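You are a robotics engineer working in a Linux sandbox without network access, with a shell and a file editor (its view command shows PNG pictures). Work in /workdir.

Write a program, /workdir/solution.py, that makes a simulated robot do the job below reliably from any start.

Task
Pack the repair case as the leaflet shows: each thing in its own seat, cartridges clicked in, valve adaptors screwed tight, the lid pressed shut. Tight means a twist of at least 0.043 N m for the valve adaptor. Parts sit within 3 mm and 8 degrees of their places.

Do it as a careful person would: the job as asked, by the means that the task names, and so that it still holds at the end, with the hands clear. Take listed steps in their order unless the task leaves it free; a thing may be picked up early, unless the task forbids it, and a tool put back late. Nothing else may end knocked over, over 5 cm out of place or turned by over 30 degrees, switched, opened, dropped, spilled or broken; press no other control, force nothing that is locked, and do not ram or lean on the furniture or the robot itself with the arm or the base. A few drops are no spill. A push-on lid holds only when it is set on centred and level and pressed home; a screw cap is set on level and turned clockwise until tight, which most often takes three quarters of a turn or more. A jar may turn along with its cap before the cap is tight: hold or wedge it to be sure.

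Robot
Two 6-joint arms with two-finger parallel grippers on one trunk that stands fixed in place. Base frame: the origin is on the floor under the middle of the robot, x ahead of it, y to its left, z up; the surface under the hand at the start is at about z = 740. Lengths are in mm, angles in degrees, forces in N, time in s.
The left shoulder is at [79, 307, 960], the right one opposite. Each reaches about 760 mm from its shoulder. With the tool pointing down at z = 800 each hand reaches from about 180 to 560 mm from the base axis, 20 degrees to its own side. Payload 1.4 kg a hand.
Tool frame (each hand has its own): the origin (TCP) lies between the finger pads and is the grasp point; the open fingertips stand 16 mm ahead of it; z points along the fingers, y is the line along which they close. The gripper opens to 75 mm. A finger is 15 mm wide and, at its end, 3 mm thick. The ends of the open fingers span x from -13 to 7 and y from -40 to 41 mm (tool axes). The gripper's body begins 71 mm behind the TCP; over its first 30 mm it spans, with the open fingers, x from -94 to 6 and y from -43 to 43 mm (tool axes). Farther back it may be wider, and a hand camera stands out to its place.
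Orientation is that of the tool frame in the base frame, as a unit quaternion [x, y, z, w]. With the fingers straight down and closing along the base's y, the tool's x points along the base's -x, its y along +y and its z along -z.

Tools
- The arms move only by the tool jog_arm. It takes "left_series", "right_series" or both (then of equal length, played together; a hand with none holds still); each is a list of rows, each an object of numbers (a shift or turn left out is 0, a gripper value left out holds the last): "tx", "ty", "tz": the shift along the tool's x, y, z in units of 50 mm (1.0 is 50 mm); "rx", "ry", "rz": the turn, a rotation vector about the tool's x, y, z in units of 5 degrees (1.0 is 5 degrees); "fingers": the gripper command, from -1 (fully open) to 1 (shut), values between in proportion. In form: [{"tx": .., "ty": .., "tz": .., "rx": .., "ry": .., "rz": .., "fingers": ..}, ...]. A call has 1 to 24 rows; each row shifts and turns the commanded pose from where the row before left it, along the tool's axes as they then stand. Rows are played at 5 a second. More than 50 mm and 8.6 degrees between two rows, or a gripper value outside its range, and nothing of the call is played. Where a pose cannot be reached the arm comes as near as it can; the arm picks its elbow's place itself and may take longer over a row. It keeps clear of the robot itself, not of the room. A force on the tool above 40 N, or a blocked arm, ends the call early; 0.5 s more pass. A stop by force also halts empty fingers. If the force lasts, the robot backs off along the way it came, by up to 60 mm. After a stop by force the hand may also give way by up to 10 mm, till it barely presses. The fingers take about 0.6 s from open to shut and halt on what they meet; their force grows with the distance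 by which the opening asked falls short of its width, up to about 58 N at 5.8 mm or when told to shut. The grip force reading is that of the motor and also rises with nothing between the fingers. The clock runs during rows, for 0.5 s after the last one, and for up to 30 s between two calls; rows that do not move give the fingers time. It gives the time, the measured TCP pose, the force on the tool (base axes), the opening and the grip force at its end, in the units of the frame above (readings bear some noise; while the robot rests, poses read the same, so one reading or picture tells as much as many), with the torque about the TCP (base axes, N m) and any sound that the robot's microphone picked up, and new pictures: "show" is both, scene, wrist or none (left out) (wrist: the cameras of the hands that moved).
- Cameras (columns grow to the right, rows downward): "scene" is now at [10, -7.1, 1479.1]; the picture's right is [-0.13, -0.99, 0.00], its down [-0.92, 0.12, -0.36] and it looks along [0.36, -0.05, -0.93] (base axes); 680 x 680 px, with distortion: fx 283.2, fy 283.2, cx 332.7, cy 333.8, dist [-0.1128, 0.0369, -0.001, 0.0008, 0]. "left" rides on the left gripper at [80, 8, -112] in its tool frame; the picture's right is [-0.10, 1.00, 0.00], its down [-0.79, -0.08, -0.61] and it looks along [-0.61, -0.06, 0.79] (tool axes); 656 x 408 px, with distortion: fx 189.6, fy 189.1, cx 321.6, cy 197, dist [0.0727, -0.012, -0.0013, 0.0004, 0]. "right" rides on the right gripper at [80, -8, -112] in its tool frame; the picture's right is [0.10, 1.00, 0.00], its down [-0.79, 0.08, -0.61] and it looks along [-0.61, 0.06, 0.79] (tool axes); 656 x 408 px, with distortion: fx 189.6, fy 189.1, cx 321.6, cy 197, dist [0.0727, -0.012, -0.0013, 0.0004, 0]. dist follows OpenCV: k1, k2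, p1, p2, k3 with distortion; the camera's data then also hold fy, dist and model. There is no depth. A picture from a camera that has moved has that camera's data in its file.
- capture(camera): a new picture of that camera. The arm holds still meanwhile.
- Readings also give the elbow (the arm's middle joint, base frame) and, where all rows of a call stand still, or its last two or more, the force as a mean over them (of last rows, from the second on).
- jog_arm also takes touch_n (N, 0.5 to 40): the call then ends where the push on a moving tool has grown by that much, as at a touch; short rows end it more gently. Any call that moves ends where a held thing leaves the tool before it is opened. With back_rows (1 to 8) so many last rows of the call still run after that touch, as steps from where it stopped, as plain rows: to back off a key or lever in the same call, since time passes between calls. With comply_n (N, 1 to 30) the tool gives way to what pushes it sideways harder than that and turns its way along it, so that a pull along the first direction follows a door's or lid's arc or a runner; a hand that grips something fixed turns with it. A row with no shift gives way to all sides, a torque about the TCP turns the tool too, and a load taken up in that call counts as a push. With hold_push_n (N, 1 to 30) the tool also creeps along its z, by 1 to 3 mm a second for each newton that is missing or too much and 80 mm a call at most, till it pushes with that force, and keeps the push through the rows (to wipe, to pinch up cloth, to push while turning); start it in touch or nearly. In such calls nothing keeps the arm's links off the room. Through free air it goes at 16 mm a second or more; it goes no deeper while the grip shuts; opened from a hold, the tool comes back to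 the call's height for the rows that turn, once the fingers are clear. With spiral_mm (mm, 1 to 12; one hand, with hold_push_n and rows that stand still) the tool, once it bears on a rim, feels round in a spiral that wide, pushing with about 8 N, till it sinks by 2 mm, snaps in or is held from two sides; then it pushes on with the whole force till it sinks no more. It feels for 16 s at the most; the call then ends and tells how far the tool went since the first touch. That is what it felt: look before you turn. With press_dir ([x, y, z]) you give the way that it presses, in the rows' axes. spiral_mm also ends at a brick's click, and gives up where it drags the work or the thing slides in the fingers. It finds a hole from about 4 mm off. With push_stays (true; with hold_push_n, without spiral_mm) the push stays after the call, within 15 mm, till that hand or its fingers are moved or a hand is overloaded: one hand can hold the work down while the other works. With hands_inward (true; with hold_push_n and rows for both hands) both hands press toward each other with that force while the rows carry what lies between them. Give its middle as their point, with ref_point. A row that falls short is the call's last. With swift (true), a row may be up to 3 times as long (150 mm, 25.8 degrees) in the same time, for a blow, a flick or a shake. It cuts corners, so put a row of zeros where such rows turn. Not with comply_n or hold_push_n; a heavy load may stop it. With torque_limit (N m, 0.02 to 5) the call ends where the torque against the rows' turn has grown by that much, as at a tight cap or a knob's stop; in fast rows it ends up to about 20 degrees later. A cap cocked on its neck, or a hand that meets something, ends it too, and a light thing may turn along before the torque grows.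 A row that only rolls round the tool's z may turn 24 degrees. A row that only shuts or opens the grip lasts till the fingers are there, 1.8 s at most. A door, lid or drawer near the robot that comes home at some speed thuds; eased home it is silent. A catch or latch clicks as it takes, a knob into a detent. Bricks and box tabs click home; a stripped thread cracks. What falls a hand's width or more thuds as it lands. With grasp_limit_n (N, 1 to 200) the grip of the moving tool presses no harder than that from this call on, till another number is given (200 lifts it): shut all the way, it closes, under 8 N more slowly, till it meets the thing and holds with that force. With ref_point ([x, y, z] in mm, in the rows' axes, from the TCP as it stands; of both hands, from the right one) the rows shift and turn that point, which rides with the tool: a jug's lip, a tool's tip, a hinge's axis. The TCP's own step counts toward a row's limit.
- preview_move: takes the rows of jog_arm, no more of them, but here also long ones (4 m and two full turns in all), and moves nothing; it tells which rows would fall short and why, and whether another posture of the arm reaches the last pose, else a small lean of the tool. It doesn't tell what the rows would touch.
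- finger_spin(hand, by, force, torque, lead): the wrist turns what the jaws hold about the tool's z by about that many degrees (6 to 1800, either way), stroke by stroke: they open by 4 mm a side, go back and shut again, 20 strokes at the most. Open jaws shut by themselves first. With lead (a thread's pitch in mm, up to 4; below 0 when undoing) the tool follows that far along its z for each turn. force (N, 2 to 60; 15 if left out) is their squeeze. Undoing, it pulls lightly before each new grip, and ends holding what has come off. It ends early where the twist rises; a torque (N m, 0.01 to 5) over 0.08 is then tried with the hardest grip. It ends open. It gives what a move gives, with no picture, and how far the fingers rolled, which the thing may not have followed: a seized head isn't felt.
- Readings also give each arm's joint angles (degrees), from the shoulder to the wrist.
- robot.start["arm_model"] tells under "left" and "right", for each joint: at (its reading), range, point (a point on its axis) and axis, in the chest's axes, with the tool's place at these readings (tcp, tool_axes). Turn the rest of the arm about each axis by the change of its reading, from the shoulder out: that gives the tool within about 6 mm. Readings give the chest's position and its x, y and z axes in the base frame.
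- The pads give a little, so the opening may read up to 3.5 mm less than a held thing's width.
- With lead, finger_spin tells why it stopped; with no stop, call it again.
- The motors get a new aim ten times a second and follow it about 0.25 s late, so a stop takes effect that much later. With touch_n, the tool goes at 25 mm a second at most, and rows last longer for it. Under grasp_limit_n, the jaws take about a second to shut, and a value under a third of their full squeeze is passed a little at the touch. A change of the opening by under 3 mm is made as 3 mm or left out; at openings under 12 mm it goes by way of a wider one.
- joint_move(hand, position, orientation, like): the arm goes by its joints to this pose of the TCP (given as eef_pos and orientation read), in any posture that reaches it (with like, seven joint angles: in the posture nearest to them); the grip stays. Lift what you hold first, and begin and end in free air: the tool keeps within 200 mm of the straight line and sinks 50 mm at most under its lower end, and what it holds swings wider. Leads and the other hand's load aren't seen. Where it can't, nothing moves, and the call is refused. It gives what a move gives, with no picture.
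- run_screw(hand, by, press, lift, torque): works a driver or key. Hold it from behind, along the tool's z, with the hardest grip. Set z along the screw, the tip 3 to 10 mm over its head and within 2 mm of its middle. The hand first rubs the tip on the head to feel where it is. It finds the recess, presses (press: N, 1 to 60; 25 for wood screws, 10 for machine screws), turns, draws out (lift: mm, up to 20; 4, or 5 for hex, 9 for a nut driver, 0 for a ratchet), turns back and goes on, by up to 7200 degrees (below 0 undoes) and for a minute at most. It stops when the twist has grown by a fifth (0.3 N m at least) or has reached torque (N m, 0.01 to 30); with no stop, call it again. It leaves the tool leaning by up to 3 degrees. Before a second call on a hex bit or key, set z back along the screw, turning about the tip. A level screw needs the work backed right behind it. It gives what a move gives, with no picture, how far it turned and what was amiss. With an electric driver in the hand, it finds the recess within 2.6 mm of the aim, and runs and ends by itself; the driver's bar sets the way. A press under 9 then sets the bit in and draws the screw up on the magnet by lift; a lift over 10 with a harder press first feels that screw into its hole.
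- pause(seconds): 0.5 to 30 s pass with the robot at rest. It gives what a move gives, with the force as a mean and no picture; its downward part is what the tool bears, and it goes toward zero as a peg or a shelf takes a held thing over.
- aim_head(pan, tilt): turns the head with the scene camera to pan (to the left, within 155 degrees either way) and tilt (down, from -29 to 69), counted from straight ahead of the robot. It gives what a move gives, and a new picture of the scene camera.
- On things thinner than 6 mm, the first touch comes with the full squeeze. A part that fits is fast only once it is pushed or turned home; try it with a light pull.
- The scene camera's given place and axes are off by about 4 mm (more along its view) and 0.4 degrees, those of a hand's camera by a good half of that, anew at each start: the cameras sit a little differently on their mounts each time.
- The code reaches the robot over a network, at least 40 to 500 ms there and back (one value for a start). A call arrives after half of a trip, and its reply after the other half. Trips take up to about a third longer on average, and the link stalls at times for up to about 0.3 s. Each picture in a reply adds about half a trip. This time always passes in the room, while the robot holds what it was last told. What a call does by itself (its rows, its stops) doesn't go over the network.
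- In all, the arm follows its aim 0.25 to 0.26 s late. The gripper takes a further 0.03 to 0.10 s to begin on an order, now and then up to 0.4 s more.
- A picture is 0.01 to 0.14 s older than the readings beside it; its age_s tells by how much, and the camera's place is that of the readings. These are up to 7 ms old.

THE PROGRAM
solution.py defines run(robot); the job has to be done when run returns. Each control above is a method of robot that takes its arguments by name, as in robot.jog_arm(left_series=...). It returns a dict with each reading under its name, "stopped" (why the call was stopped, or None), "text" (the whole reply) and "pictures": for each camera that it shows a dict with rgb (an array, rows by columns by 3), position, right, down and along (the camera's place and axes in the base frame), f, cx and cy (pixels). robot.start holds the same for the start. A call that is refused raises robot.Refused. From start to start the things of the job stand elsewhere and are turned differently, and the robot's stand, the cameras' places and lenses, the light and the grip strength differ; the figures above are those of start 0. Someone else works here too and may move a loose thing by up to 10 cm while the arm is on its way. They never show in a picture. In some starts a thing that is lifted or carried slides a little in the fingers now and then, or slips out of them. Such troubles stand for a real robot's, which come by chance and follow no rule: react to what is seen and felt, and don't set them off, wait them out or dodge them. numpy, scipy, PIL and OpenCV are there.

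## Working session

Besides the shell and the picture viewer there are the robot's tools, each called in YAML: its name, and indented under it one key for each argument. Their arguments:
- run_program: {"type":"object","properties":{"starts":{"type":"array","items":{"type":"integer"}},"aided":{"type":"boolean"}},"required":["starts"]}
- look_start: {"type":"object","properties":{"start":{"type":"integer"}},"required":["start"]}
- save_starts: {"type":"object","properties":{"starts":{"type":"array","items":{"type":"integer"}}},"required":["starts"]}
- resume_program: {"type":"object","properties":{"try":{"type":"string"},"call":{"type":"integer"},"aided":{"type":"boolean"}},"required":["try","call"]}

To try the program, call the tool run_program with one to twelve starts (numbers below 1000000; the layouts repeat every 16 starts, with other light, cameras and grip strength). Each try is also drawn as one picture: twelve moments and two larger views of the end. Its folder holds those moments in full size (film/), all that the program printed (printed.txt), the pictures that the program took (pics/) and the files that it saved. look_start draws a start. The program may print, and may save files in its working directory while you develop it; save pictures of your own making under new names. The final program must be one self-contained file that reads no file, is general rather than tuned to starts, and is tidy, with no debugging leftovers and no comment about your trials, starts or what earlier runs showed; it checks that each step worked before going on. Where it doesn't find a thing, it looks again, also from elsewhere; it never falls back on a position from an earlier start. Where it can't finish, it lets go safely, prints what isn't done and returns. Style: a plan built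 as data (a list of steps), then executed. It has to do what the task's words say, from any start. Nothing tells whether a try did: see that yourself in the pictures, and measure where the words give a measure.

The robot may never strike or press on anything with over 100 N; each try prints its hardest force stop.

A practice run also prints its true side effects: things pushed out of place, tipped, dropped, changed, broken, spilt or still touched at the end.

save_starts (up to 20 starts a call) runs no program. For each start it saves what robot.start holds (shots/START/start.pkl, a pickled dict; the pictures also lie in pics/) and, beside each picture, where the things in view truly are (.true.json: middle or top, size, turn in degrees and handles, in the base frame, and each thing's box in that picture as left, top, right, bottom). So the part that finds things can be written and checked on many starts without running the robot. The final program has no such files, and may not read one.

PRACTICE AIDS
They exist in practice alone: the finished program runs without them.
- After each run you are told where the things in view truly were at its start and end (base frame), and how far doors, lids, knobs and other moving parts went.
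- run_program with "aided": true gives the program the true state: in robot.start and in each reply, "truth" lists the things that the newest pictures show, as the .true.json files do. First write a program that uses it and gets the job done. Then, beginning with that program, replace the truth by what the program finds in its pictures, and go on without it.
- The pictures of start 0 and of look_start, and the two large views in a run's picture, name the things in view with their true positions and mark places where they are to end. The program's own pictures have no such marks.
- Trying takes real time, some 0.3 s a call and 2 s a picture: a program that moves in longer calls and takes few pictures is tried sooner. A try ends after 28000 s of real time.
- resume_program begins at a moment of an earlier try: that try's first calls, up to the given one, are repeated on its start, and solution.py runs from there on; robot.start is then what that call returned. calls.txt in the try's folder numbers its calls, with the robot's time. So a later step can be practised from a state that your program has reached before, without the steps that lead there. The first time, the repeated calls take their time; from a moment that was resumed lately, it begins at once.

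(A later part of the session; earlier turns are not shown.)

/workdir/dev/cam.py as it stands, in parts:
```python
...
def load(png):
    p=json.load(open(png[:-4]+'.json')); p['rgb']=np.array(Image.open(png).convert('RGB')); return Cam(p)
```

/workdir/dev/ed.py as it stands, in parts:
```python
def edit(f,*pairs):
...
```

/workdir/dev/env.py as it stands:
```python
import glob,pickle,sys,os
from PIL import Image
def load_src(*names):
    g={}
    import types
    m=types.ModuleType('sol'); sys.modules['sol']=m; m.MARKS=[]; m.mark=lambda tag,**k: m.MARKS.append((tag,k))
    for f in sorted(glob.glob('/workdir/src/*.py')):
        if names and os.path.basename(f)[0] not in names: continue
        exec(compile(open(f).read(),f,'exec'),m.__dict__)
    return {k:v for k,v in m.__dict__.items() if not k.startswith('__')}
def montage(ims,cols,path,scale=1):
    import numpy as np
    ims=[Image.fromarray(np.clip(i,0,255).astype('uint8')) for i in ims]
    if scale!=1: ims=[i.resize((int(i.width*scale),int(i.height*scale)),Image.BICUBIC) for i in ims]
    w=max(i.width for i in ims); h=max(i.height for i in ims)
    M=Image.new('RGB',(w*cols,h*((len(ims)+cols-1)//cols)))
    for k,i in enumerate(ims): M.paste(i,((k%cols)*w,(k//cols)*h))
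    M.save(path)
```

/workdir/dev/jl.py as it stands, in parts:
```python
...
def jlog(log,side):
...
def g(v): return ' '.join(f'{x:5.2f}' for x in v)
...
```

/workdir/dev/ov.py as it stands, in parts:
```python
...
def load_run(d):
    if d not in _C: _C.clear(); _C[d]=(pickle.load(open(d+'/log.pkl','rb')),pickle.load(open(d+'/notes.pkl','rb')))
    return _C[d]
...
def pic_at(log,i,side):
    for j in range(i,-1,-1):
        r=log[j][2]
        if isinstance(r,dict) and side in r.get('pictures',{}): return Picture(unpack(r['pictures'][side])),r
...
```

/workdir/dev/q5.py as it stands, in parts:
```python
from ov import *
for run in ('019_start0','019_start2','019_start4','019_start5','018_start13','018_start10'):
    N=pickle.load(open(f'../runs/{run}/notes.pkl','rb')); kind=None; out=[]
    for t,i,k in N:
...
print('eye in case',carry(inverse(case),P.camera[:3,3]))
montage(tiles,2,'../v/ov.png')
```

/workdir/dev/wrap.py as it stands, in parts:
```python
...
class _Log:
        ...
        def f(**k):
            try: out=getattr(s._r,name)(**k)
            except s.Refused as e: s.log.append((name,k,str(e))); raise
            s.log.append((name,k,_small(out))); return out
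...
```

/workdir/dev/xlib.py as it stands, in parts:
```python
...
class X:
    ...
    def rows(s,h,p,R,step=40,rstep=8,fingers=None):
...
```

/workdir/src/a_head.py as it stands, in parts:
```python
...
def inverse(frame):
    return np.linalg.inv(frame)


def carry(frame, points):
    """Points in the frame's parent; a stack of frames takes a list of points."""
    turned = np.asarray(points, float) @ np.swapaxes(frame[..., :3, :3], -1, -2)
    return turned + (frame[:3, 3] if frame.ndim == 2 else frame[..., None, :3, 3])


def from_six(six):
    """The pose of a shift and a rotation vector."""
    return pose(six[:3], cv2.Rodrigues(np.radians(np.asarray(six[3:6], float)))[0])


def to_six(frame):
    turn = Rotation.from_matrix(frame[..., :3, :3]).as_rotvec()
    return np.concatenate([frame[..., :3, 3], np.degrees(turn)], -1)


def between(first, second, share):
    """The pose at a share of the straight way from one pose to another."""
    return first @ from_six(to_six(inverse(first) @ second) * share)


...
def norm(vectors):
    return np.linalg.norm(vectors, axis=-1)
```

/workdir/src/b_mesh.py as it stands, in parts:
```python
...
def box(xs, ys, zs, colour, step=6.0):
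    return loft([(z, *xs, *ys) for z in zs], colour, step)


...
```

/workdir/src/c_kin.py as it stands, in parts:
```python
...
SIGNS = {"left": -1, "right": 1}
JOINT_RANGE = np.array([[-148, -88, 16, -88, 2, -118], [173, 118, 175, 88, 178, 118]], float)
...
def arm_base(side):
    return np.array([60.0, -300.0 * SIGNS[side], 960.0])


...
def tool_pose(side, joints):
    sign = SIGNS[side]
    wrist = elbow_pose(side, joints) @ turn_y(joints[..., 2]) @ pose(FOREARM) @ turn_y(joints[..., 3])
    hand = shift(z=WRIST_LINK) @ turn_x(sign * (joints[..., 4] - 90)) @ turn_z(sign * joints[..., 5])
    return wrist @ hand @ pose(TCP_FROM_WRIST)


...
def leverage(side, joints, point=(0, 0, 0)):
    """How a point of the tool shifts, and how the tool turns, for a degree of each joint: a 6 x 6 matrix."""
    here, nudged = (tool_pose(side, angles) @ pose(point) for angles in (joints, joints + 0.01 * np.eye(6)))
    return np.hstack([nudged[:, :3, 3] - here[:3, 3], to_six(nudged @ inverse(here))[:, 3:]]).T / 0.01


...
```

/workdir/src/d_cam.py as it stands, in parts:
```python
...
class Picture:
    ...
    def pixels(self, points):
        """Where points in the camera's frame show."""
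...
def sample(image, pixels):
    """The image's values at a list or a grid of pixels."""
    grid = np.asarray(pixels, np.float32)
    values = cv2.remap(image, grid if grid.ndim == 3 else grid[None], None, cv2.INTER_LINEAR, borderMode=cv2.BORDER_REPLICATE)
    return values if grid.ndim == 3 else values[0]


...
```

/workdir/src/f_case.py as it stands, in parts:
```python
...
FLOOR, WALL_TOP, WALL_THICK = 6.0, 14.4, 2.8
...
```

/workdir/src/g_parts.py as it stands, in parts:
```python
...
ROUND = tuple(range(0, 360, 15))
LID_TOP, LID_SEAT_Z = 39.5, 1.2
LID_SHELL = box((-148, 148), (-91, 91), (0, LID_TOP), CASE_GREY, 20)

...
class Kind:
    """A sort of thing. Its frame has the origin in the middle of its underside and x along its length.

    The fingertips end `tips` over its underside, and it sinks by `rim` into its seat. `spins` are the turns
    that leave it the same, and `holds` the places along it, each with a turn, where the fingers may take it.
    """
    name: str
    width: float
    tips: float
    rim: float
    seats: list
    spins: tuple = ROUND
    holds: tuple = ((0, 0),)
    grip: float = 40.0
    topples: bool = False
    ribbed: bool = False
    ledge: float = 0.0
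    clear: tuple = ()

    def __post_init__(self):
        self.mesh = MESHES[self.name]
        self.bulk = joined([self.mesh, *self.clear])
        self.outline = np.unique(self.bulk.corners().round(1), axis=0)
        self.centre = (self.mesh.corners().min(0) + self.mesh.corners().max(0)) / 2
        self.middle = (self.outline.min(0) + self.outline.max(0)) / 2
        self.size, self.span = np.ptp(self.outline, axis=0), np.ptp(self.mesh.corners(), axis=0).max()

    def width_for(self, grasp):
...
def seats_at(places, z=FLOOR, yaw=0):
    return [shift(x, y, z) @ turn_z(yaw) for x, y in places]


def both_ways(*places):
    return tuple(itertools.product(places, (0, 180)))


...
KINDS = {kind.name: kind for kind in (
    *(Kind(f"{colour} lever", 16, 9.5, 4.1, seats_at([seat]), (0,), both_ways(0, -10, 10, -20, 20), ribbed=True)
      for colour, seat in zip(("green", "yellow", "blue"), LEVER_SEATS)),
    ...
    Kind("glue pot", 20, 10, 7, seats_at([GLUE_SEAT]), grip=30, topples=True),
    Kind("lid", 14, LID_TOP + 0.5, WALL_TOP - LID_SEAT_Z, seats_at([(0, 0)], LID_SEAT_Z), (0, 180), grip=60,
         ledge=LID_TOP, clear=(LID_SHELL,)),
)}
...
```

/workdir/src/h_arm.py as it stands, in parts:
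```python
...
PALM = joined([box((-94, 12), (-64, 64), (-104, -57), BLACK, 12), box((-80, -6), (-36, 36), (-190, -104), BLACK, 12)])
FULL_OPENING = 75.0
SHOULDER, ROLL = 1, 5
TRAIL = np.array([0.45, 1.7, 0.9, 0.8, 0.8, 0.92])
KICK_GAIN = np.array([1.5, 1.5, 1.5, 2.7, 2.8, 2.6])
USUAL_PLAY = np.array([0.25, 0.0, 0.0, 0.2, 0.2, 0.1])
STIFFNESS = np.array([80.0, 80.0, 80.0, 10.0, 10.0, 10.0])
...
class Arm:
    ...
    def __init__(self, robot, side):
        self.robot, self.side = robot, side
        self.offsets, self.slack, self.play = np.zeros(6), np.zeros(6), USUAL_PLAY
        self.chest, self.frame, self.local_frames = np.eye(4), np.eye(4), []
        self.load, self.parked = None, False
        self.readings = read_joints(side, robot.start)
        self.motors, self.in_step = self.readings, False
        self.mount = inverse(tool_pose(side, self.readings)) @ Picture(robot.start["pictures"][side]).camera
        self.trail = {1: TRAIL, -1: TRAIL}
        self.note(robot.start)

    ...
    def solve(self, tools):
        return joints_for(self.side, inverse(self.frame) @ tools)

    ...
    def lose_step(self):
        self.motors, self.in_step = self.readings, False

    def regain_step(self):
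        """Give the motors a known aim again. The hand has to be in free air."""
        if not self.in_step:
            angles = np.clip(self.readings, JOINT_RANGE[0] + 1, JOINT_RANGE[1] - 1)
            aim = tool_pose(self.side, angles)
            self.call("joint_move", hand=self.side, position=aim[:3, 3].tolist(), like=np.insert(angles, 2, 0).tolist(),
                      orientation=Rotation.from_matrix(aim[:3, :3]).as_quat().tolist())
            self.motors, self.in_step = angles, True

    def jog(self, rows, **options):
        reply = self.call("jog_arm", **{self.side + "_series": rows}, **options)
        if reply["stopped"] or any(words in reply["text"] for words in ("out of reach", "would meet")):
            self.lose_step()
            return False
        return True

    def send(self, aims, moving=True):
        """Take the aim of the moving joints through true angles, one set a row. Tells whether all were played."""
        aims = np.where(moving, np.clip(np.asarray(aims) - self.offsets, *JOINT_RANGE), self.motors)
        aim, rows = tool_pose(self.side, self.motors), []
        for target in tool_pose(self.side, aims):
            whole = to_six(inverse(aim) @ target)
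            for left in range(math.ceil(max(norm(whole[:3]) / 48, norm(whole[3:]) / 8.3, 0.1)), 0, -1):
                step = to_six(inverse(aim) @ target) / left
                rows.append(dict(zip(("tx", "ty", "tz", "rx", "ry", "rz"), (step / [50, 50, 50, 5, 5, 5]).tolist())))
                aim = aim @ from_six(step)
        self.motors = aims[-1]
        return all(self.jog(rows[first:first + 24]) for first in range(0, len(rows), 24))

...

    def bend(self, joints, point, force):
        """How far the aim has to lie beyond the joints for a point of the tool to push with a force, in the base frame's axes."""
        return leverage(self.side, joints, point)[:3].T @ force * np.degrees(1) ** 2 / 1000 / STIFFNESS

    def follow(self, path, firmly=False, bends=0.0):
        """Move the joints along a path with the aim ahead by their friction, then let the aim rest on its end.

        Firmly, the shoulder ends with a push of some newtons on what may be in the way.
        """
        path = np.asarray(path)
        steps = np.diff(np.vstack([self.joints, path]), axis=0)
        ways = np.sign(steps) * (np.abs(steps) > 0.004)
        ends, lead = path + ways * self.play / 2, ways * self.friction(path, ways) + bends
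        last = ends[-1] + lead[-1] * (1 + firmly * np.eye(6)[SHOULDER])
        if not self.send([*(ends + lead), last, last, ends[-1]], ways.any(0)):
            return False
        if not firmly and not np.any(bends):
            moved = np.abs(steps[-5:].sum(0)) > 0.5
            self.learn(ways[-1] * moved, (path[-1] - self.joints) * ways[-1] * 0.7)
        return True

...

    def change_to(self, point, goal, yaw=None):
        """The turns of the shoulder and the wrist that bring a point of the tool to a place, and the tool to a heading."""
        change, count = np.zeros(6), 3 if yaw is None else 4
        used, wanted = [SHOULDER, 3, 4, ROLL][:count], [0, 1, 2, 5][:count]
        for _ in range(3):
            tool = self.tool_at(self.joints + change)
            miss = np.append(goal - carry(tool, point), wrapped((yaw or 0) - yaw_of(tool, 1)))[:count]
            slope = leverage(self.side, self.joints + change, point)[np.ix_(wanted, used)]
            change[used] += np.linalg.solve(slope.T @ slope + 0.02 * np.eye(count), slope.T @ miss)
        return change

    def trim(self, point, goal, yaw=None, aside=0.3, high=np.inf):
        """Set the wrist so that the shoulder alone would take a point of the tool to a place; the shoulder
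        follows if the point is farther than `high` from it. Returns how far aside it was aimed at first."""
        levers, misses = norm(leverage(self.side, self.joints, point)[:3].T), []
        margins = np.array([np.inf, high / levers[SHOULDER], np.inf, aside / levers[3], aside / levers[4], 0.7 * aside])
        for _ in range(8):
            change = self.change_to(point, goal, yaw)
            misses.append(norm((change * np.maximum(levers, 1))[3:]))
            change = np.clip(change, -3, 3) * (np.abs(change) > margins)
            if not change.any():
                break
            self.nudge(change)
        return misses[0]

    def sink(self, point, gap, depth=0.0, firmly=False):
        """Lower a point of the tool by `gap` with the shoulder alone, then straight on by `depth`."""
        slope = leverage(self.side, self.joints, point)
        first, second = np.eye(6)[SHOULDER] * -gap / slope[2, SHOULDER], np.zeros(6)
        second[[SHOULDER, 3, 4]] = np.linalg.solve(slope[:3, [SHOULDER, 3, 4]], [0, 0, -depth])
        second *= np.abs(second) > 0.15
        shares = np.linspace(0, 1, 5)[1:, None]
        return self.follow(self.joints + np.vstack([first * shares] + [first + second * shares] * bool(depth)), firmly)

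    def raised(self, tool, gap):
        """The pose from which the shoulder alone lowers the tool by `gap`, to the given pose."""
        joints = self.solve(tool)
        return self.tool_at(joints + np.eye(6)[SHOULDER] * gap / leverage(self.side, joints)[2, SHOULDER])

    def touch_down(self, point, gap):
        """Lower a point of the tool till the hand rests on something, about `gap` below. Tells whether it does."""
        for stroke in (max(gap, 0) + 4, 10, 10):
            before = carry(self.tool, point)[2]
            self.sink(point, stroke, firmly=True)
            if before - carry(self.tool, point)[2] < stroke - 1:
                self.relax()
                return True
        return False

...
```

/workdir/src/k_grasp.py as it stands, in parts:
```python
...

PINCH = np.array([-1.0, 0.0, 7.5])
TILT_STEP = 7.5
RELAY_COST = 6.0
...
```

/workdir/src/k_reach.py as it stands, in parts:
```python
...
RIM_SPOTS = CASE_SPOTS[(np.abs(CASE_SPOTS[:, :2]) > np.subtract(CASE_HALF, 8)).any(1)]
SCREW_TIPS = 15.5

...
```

View /workdir/v/ov.png

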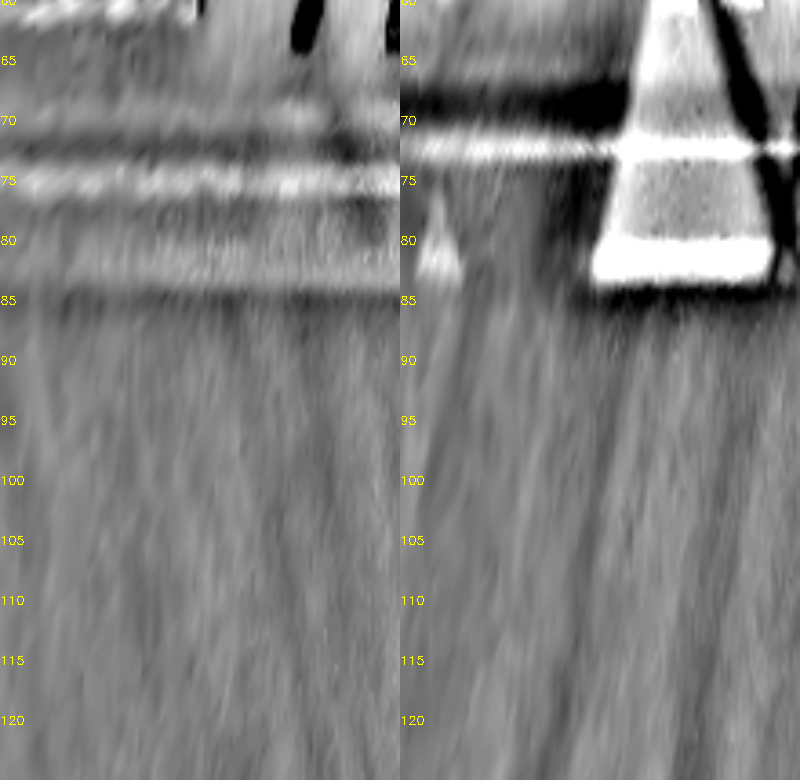

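```bash
cd /workdir/dev; cat > q6.py <<'E'
from ov import *
tiles=[]
for run in ('019_start2','019_start5'):
  log,notes=load_run('../runs/'+run)
  ks=[(i,k) for t,i,k in notes if t=='thing' and k['kind']=='lid' and k['score']>.6]
  for i,k in ks[-2:]:
    P,r=pic_at(log,i,k['side']); P.camera=k['camera']; lid=k['guess'] if i==ks[-1][0] else k['found']
    im=P.rgb.astype(np.float32).mean(2); eye=carry(inverse(lid),P.camera[:3,3]); print(run,i,'eye',eye,'lid z',lid[2,3])
    ys=np.arange(50,95,.25)
    for side in(1,-1):
        xs=np.linspace(-130,130,200); X,Y=np.meshgrid(xs,ys*side); pts=carry(inverse(P.camera)@lid,np.stack([X,Y,0*X+39.5],-1).reshape(-1,3))
        px=P.pixels(pts).reshape(*X.shape,2); ok=(px[...,0]>2)&(px[...,0]<653)&(px[...,1]>2)&(px[...,1]<175)
        v=sample(im,px.astype(np.float32))[:,ok.all(0)]; v=cv2.GaussianBlur(v,(9,1),3); v=v-cv2.GaussianBlur(v,(1,0),0,sigmaY=14) if 0 else v-cv2.blur(v,(1,50))
        t=np.clip(128+v*14,0,255).astype(np.uint8); t=cv2.cvtColor(cv2.resize(t,(200,720)),cv2.COLOR_GRAY2RGB)
        for y in range(50,95,5): cv2.putText(t,str(y),(0,int((y-50)*16)+4),0,.4,(255,255,0))
        for h,col in ((39.5,(255,0,0)),(35,(0,255,0))):
            yb=side*(eye[1]+(side*83.5-eye[1])*(eye[2]-39.5)/(eye[2]-39.5+h)); cv2.line(t,(170,int((yb-50)*16)),(200,int((yb-50)*16)),col,1)
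        tiles.append(t)
montage(tiles,8,'../v/ov.png')
E
python3 q6.py
```

```text
019_start2 2155 eye [113.1   8.6 196. ] lid z 735.3233845149185
019_start2 2159 eye [103.    4.9 142. ] lid z 739.7713092367983
019_start5 1546 eye [138.4   5.1 129.5] lid z 734.6853615727645
019_start5 1551 eye [138.6   4.8  79.2] lid z 739.7175922710742
```

View /workdir/v/ov.png

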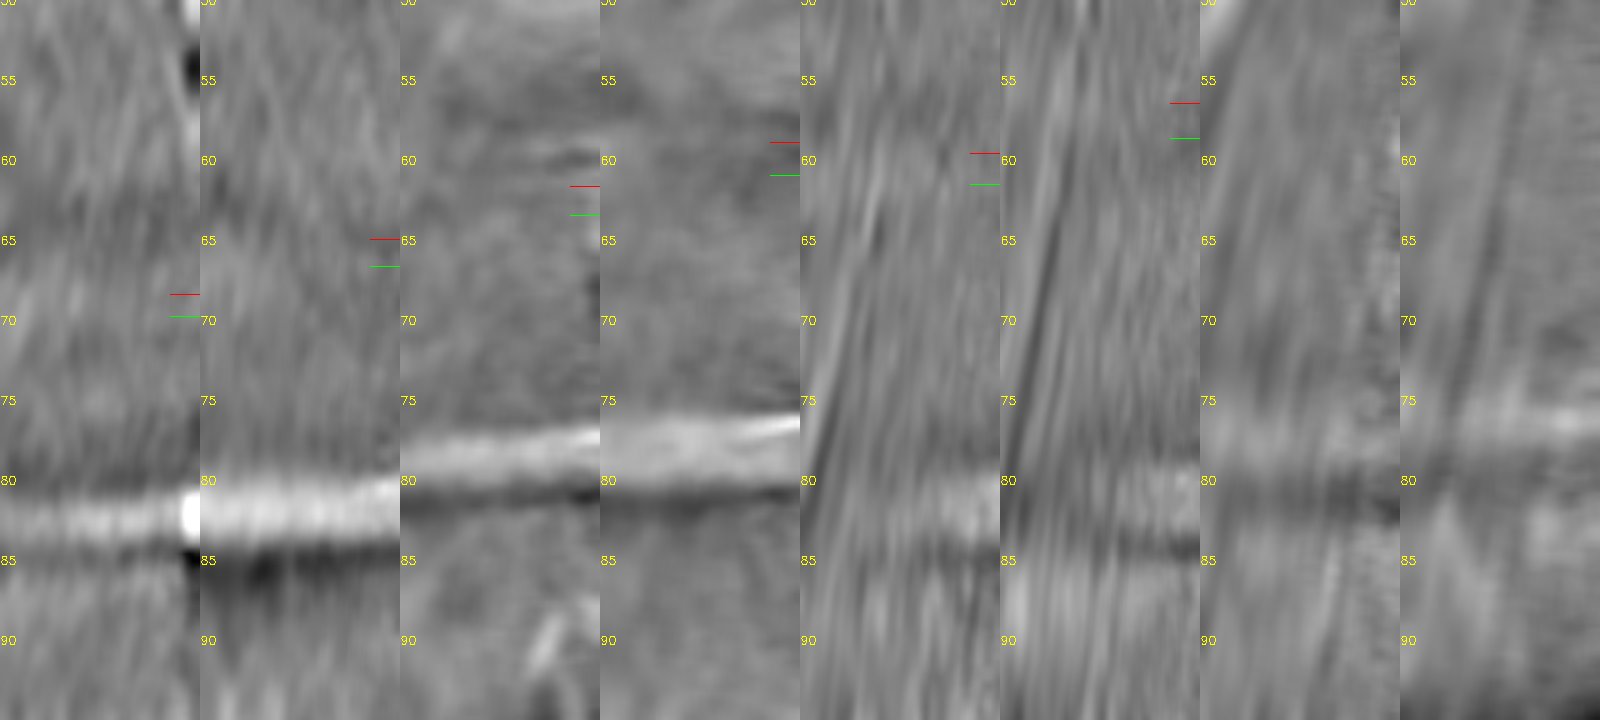

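```bash
cd /workdir/dev
cat > q7.py <<'E'
from jl import *
for run in ('019_start2','019_start5','019_start0'):
    log=pickle.load(open(f'../runs/{run}/log.pkl','rb')); N=pickle.load(open(f'../runs/{run}/notes.pkl','rb'))
    L={side:{i:(q,A,q1,r) for i,q,A,q1,r in jlog(log,side)} for side in SIGNS}; out=[]
    for t,i,k in N:
        if t=='thing': kind=k['kind']
        if t=='touch':
            q,A,q1,r=L[k['side']][i-1]; q2=L[k['side']][i][2]
            reach=norm((tool_pose(k['side'],q1)@[-44,0,-120,1])[:2]-arm_base(k['side'])[:2])
            out.append('%s r%.0f lag%.1f short%.2f back%.2f rise%.1f'%(kind[:3],reach,(A[:,1].max()-q1[1])*440/reach,A[-1,1]-q1[1],q2[1]-q1[1],k['rise']))
    print(run); print('\n'.join(' | '.join(out[a:a+3]) for a in range(0,len(out),3)))
E
python3 q7.py
```

```text
019_start2
rim r431 lag4.0 short0.92 back-0.08 rise2.9 | inf r510 lag2.9 short-0.27 back0.06 rise2.4 | glu r589 lag2.9 short0.08 back0.03 rise0.5
yel r545 lag2.7 short-0.10 back0.00 rise0.3 | yel r502 lag2.8 short0.07 back0.04 rise1.6 | yel r497 lag3.2 short0.70 back-0.09 rise2.8
yel r512 lag3.0 short0.07 back-0.02 rise1.2 | val r289 lag3.8 short0.42 back-0.03 rise-0.8 | val r313 lag5.4 short1.51 back-0.06 rise4.3
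val r363 lag3.6 short0.65 back-0.06 rise0.2 | val r336 lag3.8 short0.55 back-0.04 rise-1.7 | val r342 lag3.0 short0.02 back-0.01 rise1.9
lam r369 lag3.0 short0.02 back-0.04 rise1.7 | glu r354 lag2.6 short0.23 back0.00 rise2.2 | lid r508 lag2.7 short0.34 back0.00 rise0.2
lid r512 lag2.4 short0.44 back-0.00 rise1.0 | lid r512 lag2.1 short0.51 back-0.02 rise-0.8
019_start5
glu r377 lag3.4 short0.50 back-0.01 rise1.6 | cha r361 lag5.1 short1.54 back-0.07 rise2.4 | inf r495 lag3.9 short0.94 back-0.13 rise3.6
blu r364 lag3.6 short0.60 back-0.01 rise-0.2 | spo r554 lag3.0 short0.44 back-0.17 rise-2.2 | val r265 lag4.5 short1.38 back-0.08 rise-3.0
yel r530 lag2.9 short0.05 back-0.10 rise2.1 | yel r486 lag3.4 short0.46 back0.01 rise0.9 | yel r506 lag3.0 short0.08 back0.09 rise2.8
yel r486 lag3.8 short0.67 back-0.10 rise2.8 | val r357 lag3.2 short0.81 back-0.02 rise0.8 | val r422 lag3.0 short0.70 back0.00 rise0.8
val r352 lag4.4 short1.59 back-0.09 rise3.5 | lam r381 lag3.9 short1.23 back-0.01 rise4.1 | lam r460 lag3.7 short0.38 back-0.04 rise-1.4
glu r322 lag3.8 short0.27 back-0.02 rise2.4 | lid r529 lag3.6 short0.40 back-0.03 rise2.4 | lid r528 lag2.5 short0.28 back-0.00 rise2.2
lid r528 lag3.0 short1.14 back-0.09 rise2.3
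019_start0
yel r314 lag5.3 short1.65 back-0.06 rise4.6 | yel r532 lag2.8 short0.44 back-0.07 rise-2.3 | yel r539 lag2.7 short1.09 back-0.05 rise-2.0
yel r543 lag2.4 short1.01 back-0.07 rise-3.2 | val r501 lag2.5 short0.96 back-0.07 rise-2.6 | val r286 lag2.4 short0.56 back-0.00 rise1.1
val r349 lag3.0 short1.00 back-0.09 rise-1.3 | val r402 lag3.5 short1.69 back-0.12 rise4.5 | val r570 lag2.4 short0.81 back0.01 rise-1.2
val r572 lag2.3 short0.71 back-0.18 rise-4.8 | val r570 lag2.7 short1.18 back-0.18 rise-8.4 | lam r398 lag2.7 short0.95 back-0.02 rise-0.9
glu r299 lag2.7 short0.88 back-0.02 rise0.6
```

```bash
cd /workdir/dev; cat > k6.py <<'E'
from jl import *
F,N=pickle.load(open('k1.pkl','rb'))
def reach(side,q): return norm((tool_pose(side,q)@[-44,0,-120,1])[:2]-arm_base(side)[:2])
for j in range(6):
    for w in(1,-1):
        D=np.array([(reach(f['side'],f['q1']),(f['A'][-2,j]-f['q1'][j])*w) for f in F if f['held']!='lid' and (f['A'][-2,j]-f['A'][-1,j])*w>.1 and (f['q1'][j]-f['q'][j])*w>.6])
        fit=least_squares(lambda p:(p[0]+p[1]*(D[:,0]-440)/440-D[:,1])/.15,[1,0],loss='cauchy')
        print('j',j+1,w,len(D),'lag %.2f + %.2f*(r-440)/440  mad %.2f'%(*fit.x,np.median(np.abs(fit.fun))*.15*1.48))
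BASE={1:np.array([.5,1.4,.7,.9,.85,.82]),-1:np.array([.5,2.1,1.1,.95,.8,.8])}
for run in ('019_start2','019_start5','019_start4'):
    log=pickle.load(open(f'../runs/{run}/log.pkl','rb')); notes=pickle.load(open(f'../runs/{run}/notes.pkl','rb'))
    for t,i0,k in notes:
        if t=='load' and k['kind']=='lid':
            side=k['side']
            for i,q,A,q1,r in jlog(log,side):
                if i0-1<=i<=i0+4 and len(A)>6 and abs(A[-2]-A[-1]).max()>.3:
                    w=np.sign(A[-2]-A[-1])*(np.abs(A[-2]-A[-1])>.1); fr=np.where(w>0,BASE[1],BASE[-1]); fr[1]*=reach(side,q1)/440
                    b=leverage(side,q1)[:3].T@[0,0,1.]*np.degrees(1)**2/1000/STIFFNESS
                    print(run[-1],i,'z%.0f'%r[side+'_eef_pos'][2],'w',w[1:5],'extra',g((A[-2]-q1-w*fr)[1:5]),'perN',g(b[1:5]))
E
python3 k6.py
```

```text
j 1 1 84 lag 0.43 + -0.38*(r-440)/440  mad 0.15
j 1 -1 24 lag 0.59 + -0.39*(r-440)/440  mad 0.12
j 2 1 139 lag 1.39 + 0.88*(r-440)/440  mad 0.24
j 2 -1 121 lag 2.09 + 2.39*(r-440)/440  mad 0.22
j 3 1 70 lag 0.70 + 0.40*(r-440)/440  mad 0.36
j 3 -1 87 lag 1.08 + 0.21*(r-440)/440  mad 0.33
j 4 1 45 lag 0.93 + -0.32*(r-440)/440  mad 0.26
j 4 -1 120 lag 0.95 + -0.12*(r-440)/440  mad 0.29
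j 5 1 31 lag 0.87 + -0.03*(r-440)/440  mad 0.09
j 5 -1 50 lag 0.76 + 0.03*(r-440)/440  mad 0.19
j 6 1 71 lag 0.83 + -0.05*(r-440)/440  mad 0.13
j 6 -1 44 lag 0.83 + 0.05*(r-440)/440  mad 0.13
2 1839 z825 w [-1. -1.  1. -0.] extra -0.52 -0.88 -0.33  0.13 perN -0.34 -0.18 -0.01  0.09
2 1841 z895 w [ 1. -1.  1.  1.] extra -4.04  0.43 -0.98 -0.17 perN -0.34 -0.20 -0.13 -0.02
2 1842 z848 w [ 1.  1. -1.  1.] extra -1.18 -0.62 -0.41 -0.01 perN -0.34 -0.20 -0.18 -0.02
2 1844 z824 w [ 1.  1. -1. -1.] extra -0.89  0.17 -1.14  0.06 perN -0.35 -0.20 -0.25 -0.02
2 1980 z824 w [-1. -1.  1. -0.] extra -0.54 -0.88  0.03  0.14 perN -0.34 -0.18  0.02 -0.03
2 1982 z892 w [ 1. -1.  1.  1.] extra -4.20 -0.06 -0.51 -0.45 perN -0.34 -0.18 -0.00 -0.04
2 1983 z854 w [-1.  1. -1.  0.] extra -0.87 -0.59  0.09 -0.29 perN -0.35 -0.19 -0.05 -0.01
2 1985 z823 w [-1.  1. -1. -1.] extra -0.75 -0.64 -0.33 -0.13 perN -0.35 -0.19 -0.08 -0.01
2 2166 z831 w [-1. -1.  1.  0.] extra -0.35 -1.45  0.35  0.04 perN -0.34 -0.18  0.00 -0.04
2 2168 z909 w [ 1. -1.  1.  1.] extra -4.30  1.14 -1.87 -1.00 perN -0.34 -0.17 -0.01 -0.04
2 2169 z862 w [-1.  1. -1. -0.] extra -0.55 -1.12  0.03 -0.23 perN -0.35 -0.19 -0.05 -0.02
2 2171 z825 w [ 1.  1. -1. -1.] extra -0.24 -1.43  0.35  0.16 perN -0.35 -0.19 -0.08 -0.02
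5 1305 z814 w [-1. -1.  1. -0.] extra -1.04 -0.54 -1.38 -0.08 perN -0.39 -0.25 -0.65  0.19
5 1307 z966 w [-1. -1.  1.  1.] extra  1.88 -5.84  2.16  0.41 perN -0.36 -0.20 -0.28 -0.04
5 1308 z872 w [ 1. -1.  1.  0.] extra -4.28 -2.29  0.11 -1.94 perN -0.37 -0.21 -0.21 -0.46
5 1431 z819 w [-1. -1.  1. -0.] extra -1.05 -0.56 -1.47  1.18 perN -0.39 -0.25 -0.68  0.15
5 1433 z984 w [ 1. -1.  1.  1.] extra -2.02 -4.54  0.99  0.08 perN -0.36 -0.20 -0.32 -0.06
5 1434 z892 w [ 1. -1.  1. -0.] extra -2.89 -4.15  1.16 -1.42 perN -0.37 -0.21 -0.22 -0.46
5 1562 z819 w [-1. -1.  1. -1.] extra -1.06 -0.86 -1.07  0.64 perN -0.39 -0.25 -0.69  0.14
5 1564 z987 w [ 1.  1. -1.  1.] extra -4.02  1.86 -1.26 -0.01 perN -0.36 -0.20 -0.33 -0.08
5 1565 z877 w [ 1. -1.  1.  0.] extra -4.04 -2.62  0.30 -1.16 perN -0.37 -0.21 -0.22 -0.47
4 2267 z829 w [-1. -1.  1.  0.] extra  0.02 -0.76  0.48 -0.29 perN -0.34 -0.16  0.16 -0.40
4 2269 z813 w [ 1.  1. -1. -0.] extra -0.77  0.87 -0.59  0.03 perN -0.34 -0.17  0.04 -0.34
4 2270 z798 w [ 1.  0. -0. -0.] extra  1.31 -0.62  0.67  1.09 perN -0.34 -0.17  0.08 -0.35
```

```bash
cd /workdir; cp -r src src_019; rm -rf src_015; cd dev; cat ed.py; cat > e1.py <<'E'
from ed import edit
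edit('h_arm.py',
(("TRAIL = np","KICK_GAIN"),'''TRAIL = {1: np.array([0.5, 1.4, 0.7, 0.85, 0.85, 0.83]), -1: np.array([0.5, 2.1, 1.08, 0.98, 0.8, 0.83])}
TRAIL_GROWTH = {1: 0.9, -1: 2.4}
ROW_GRAIN = np.array([0.1, 0.1, 0.1, 0.01, 0.01, 0.01])
FIRM_PUSH = 7.0
'''),
('''        self.motors, self.in_step = self.readings, False
        self.mount''','''        self.lose_step()
        self.mount'''),
('''        self.trail = {1: TRAIL, -1: TRAIL}
''',''),
('''        self.motors, self.in_step = self.readings, False

''','''        self.motors, self.aim, self.in_step = self.readings, tool_pose(self.side, self.readings), False

'''),
('''            self.motors, self.in_step = angles, True''','''            self.motors, self.aim, self.in_step = angles, aim, True'''),
(("    def send(","    def bend("),'''    def send(self, aims, moving=True, **options):
        """Take the aim of the moving joints through true angles, one set a row. Tells whether all were played.

        The aim also bears the weight of what is held. The robot rounds each row, so the rows are rounded here.
        """
        aims = np.where(moving, np.clip(np.asarray(aims) - self.offsets, *JOINT_RANGE), self.motors)
        self.motors, rows = aims[-1], []
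        if self.load:
            aims = aims + [self.bend(angles + self.offsets, self.load.foot, [0, 0, self.load.thing.kind.weight]) for angles in aims]
        for target in tool_pose(self.side, aims):
            whole = to_six(inverse(self.aim) @ target)
            for left in range(math.ceil(max(norm(whole[:3]) / 48, norm(whole[3:]) / 8.3, 0.1)), 0, -1):
                step = np.rint(to_six(inverse(self.aim) @ target) / left / ROW_GRAIN) * ROW_GRAIN
                rows.append(dict(zip(("tx", "ty", "tz", "rx", "ry", "rz"), (step / [50, 50, 50, 5, 5, 5]).tolist())))
                self.aim = self.aim @ from_six(step)
        return all(self.jog(rows[first:first + 24], **options) for first in range(0, len(rows), 24))

    def relax(self):
        """Stop pushing down on whatever is touched."""
        rest = self.joints - self.slack
        self.send([rest - 0.55 * self.friction(rest, -np.ones(6)) * SHOULDER_ALONE] * 2 + [rest])

    def friction(self, joints, ways):
        """How far the aim has to run ahead of joints that move the given ways. The shoulder's friction grows with the reach."""
        reach = norm((tool_pose(self.side, joints) @ [-44, 0, -120, 1])[..., :2] - arm_base(self.side)[:2]) / 440 - 1
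        return np.where(ways > 0, *(TRAIL[way] + np.multiply.outer(reach, TRAIL_GROWTH[way] * SHOULDER_ALONE) for way in (1, -1)))

'''),
("SHOULDER, ROLL = 1, 5\n","SHOULDER, ROLL = 1, 5\nSHOULDER_ALONE = np.eye(6)[SHOULDER]\n"),
(("    def follow(","    def change_to("),'''    def follow(self, path, firmly=False, bearing=None, **options):
        """Move the joints along a path with the aim ahead by their friction, then let the aim rest on its end.

        On the way it may bear on something, with a point and a force. Firmly, the shoulder ends with a push on what is in the way.
        """
        path = np.asarray(path)
        steps = np.diff(np.vstack([self.joints, path]), axis=0)
        ways = np.sign(steps) * (np.abs(steps) > 0.004)
        ends = path + ways * self.play / 2
        aims = ends + ways * self.friction(path, ways) + (np.array([self.bend(joints, *bearing) for joints in path]) if bearing else 0)
        push = SHOULDER_ALONE * self.bend(path[-1], PINCH, [0, 0, -FIRM_PUSH])
        last = aims[-1] + np.outer([0.5, 1, 1, 1] if firmly else [0, 0], push)
        return self.send([*aims, *last, ends[-1]], ways.any(0) | bool(bearing) | (firmly * SHOULDER_ALONE > 0), **options)

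    def glide(self, goal, pace=4.0, **options):
        """Move the tool straight to a pose, by about `pace` mm a row."""
        start = self.tool
        whole = to_six(inverse(start) @ goal)
        count = max(5, math.ceil(max(norm(whole[:3]), 4 * norm(whole[3:])) / pace))
        shares = np.linspace(0, 1, count + 1)[1:]
        return self.follow(self.solve(np.array([between(start, goal, share * (1.6 - 0.6 * share)) for share in shares])), **options)

    def nudge(self, change, extra):
        """Turn some joints by a little, each with a short kick that frees it from its friction. Tells which have stuck."""
        ways, before = np.sign(change), self.readings
        wanted = np.abs(change + self.slack + ways * self.play / 2)
        kick = self.friction(before, ways) + 0.2 + extra + np.minimum(KICK_GAIN * wanted, wanted + 1.6)
        self.send(before + self.offsets + ways * [kick, wanted], ways != 0)
        return ways * (self.readings - before) < 0.3 * wanted * np.abs(ways)

'''),
('''        levers, misses = norm(leverage(self.side, self.joints, point)[:3].T), []''','''        levers, misses, extra = norm(leverage(self.side, self.joints, point)[:3].T), [], np.zeros(6)'''),
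('''            self.nudge(change)
''','''            extra = np.where(self.nudge(change, extra), extra + 0.25, extra / 2)
'''),
("np.eye(6)[SHOULDER] * -gap","SHOULDER_ALONE * -gap"),
("joints + np.eye(6)[SHOULDER] * gap","joints + SHOULDER_ALONE * gap"),
(("        for stroke in (max(gap","        return False\n\n    def press"),'''        for stroke in (max(gap, 1), 1, 1):
            before = carry(self.tool, point)[2]
            self.sink(point, stroke, firmly=True)
            if before - carry(self.tool, point)[2] < stroke + 4:
                self.relax()
                return True
'''),
("FULL_OPENING = 75.0\n","FULL_OPENING = 75.0\nPINCH = np.array([-1.0, 0.0, 7.5])\n"),
)
edit('k_grasp.py',("PINCH = np.array([-1.0, 0.0, 7.5])\n",""))
edit('g_parts.py',("LID_TOP, LID_SEAT_Z = 39.5, 1.2","LID_TOP = 35.0"),
("    ledge: float = 0.0\n","    ledge: float = 0.0\n    weight: float = 0.0\n    lean: tuple = ()\n"),
('''both_ways(0, -10, 10, -20, 20), ribbed=True)''','''both_ways(0, -10, 10, -20, 20), ribbed=True, lean=(2.5, 9))'''),
('''    Kind("lid", 14, LID_TOP + 0.5, WALL_TOP - LID_SEAT_Z, seats_at([(0, 0)], LID_SEAT_Z), (0, 180), grip=60,
         ledge=LID_TOP, clear=(LID_SHELL,)),''','''    Kind("lid", 14, LID_TOP + 0.5, WALL_TOP - FLOOR, seats_at([(0, 0)]), (0, 180), grip=60,
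         ledge=LID_TOP, weight=2.2, lean=(1.5, 2.5), clear=(LID_SHELL,)),'''),
("LID_SHELL = box((-148, 148), (-91, 91),","LID_SHELL = box((-140.5, 140.5), (-83.5, 83.5),"),
('''where the fingers may take it.
''','''where the fingers may take it. A long
    thing enters its seat with a `lean`, lengthwise and crosswise.
'''))
edit('k_reach.py',("SCREW_TIPS = 15.5","SCREW_TIPS = 14.0"))
E
python3 e1.py; grep -n "LID_SHELL\|LID_TOP\|\.clear\b" ../src/*.py | cut -c1-170
```

```text
def edit(f,*pairs):
    f=f if f[0]=='/' else '/workdir/src/'+f
    s=open(f).read()
    for a,b in pairs:
        if isinstance(a,tuple):
            i=s.index(a[0]); j=s.index(a[1],i) if a[1] else len(s); s=s[:i]+b+s[j:]
        else:
            assert s.count(a)==1,(f,a,s.count(a)); s=s.replace(a,b)
    open(f,'w').write(s)
../src/g_parts.py:5:LID_TOP = 35.0
../src/g_parts.py:6:LID_SHELL = box((-140.5, 140.5), (-83.5, 83.5), (0, LID_TOP), CASE_GREY, 20)
../src/g_parts.py:50:                       *(box(xs, (-6.6, 6.6), (0, 15.7), BLACK) for xs in ((-45.4, -34.7), (34.7, 45.4)))]).moved(shift(z=LID_TOP)),
../src/g_parts.py:80:        self.bulk = joined([self.mesh, *self.clear])
../src/g_parts.py:117:    Kind("lid", 14, LID_TOP + 0.5, WALL_TOP - FLOOR, seats_at([(0, 0)]), (0, 180), grip=60,
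../src/g_parts.py:118:         ledge=LID_TOP, weight=2.2, lean=(1.5, 2.5), clear=(LID_SHELL,)),
../src/n_plan.py:29:            self.clear(way, None, goal)
../src/n_plan.py:72:            self.clear(pull.sweep(thing), thing, self.bench.case)
../src/n_plan.py:85:            return self.clear(points, thing, bench.case)
../src/n_plan.py:144:            arm.local_frames.clear()
```

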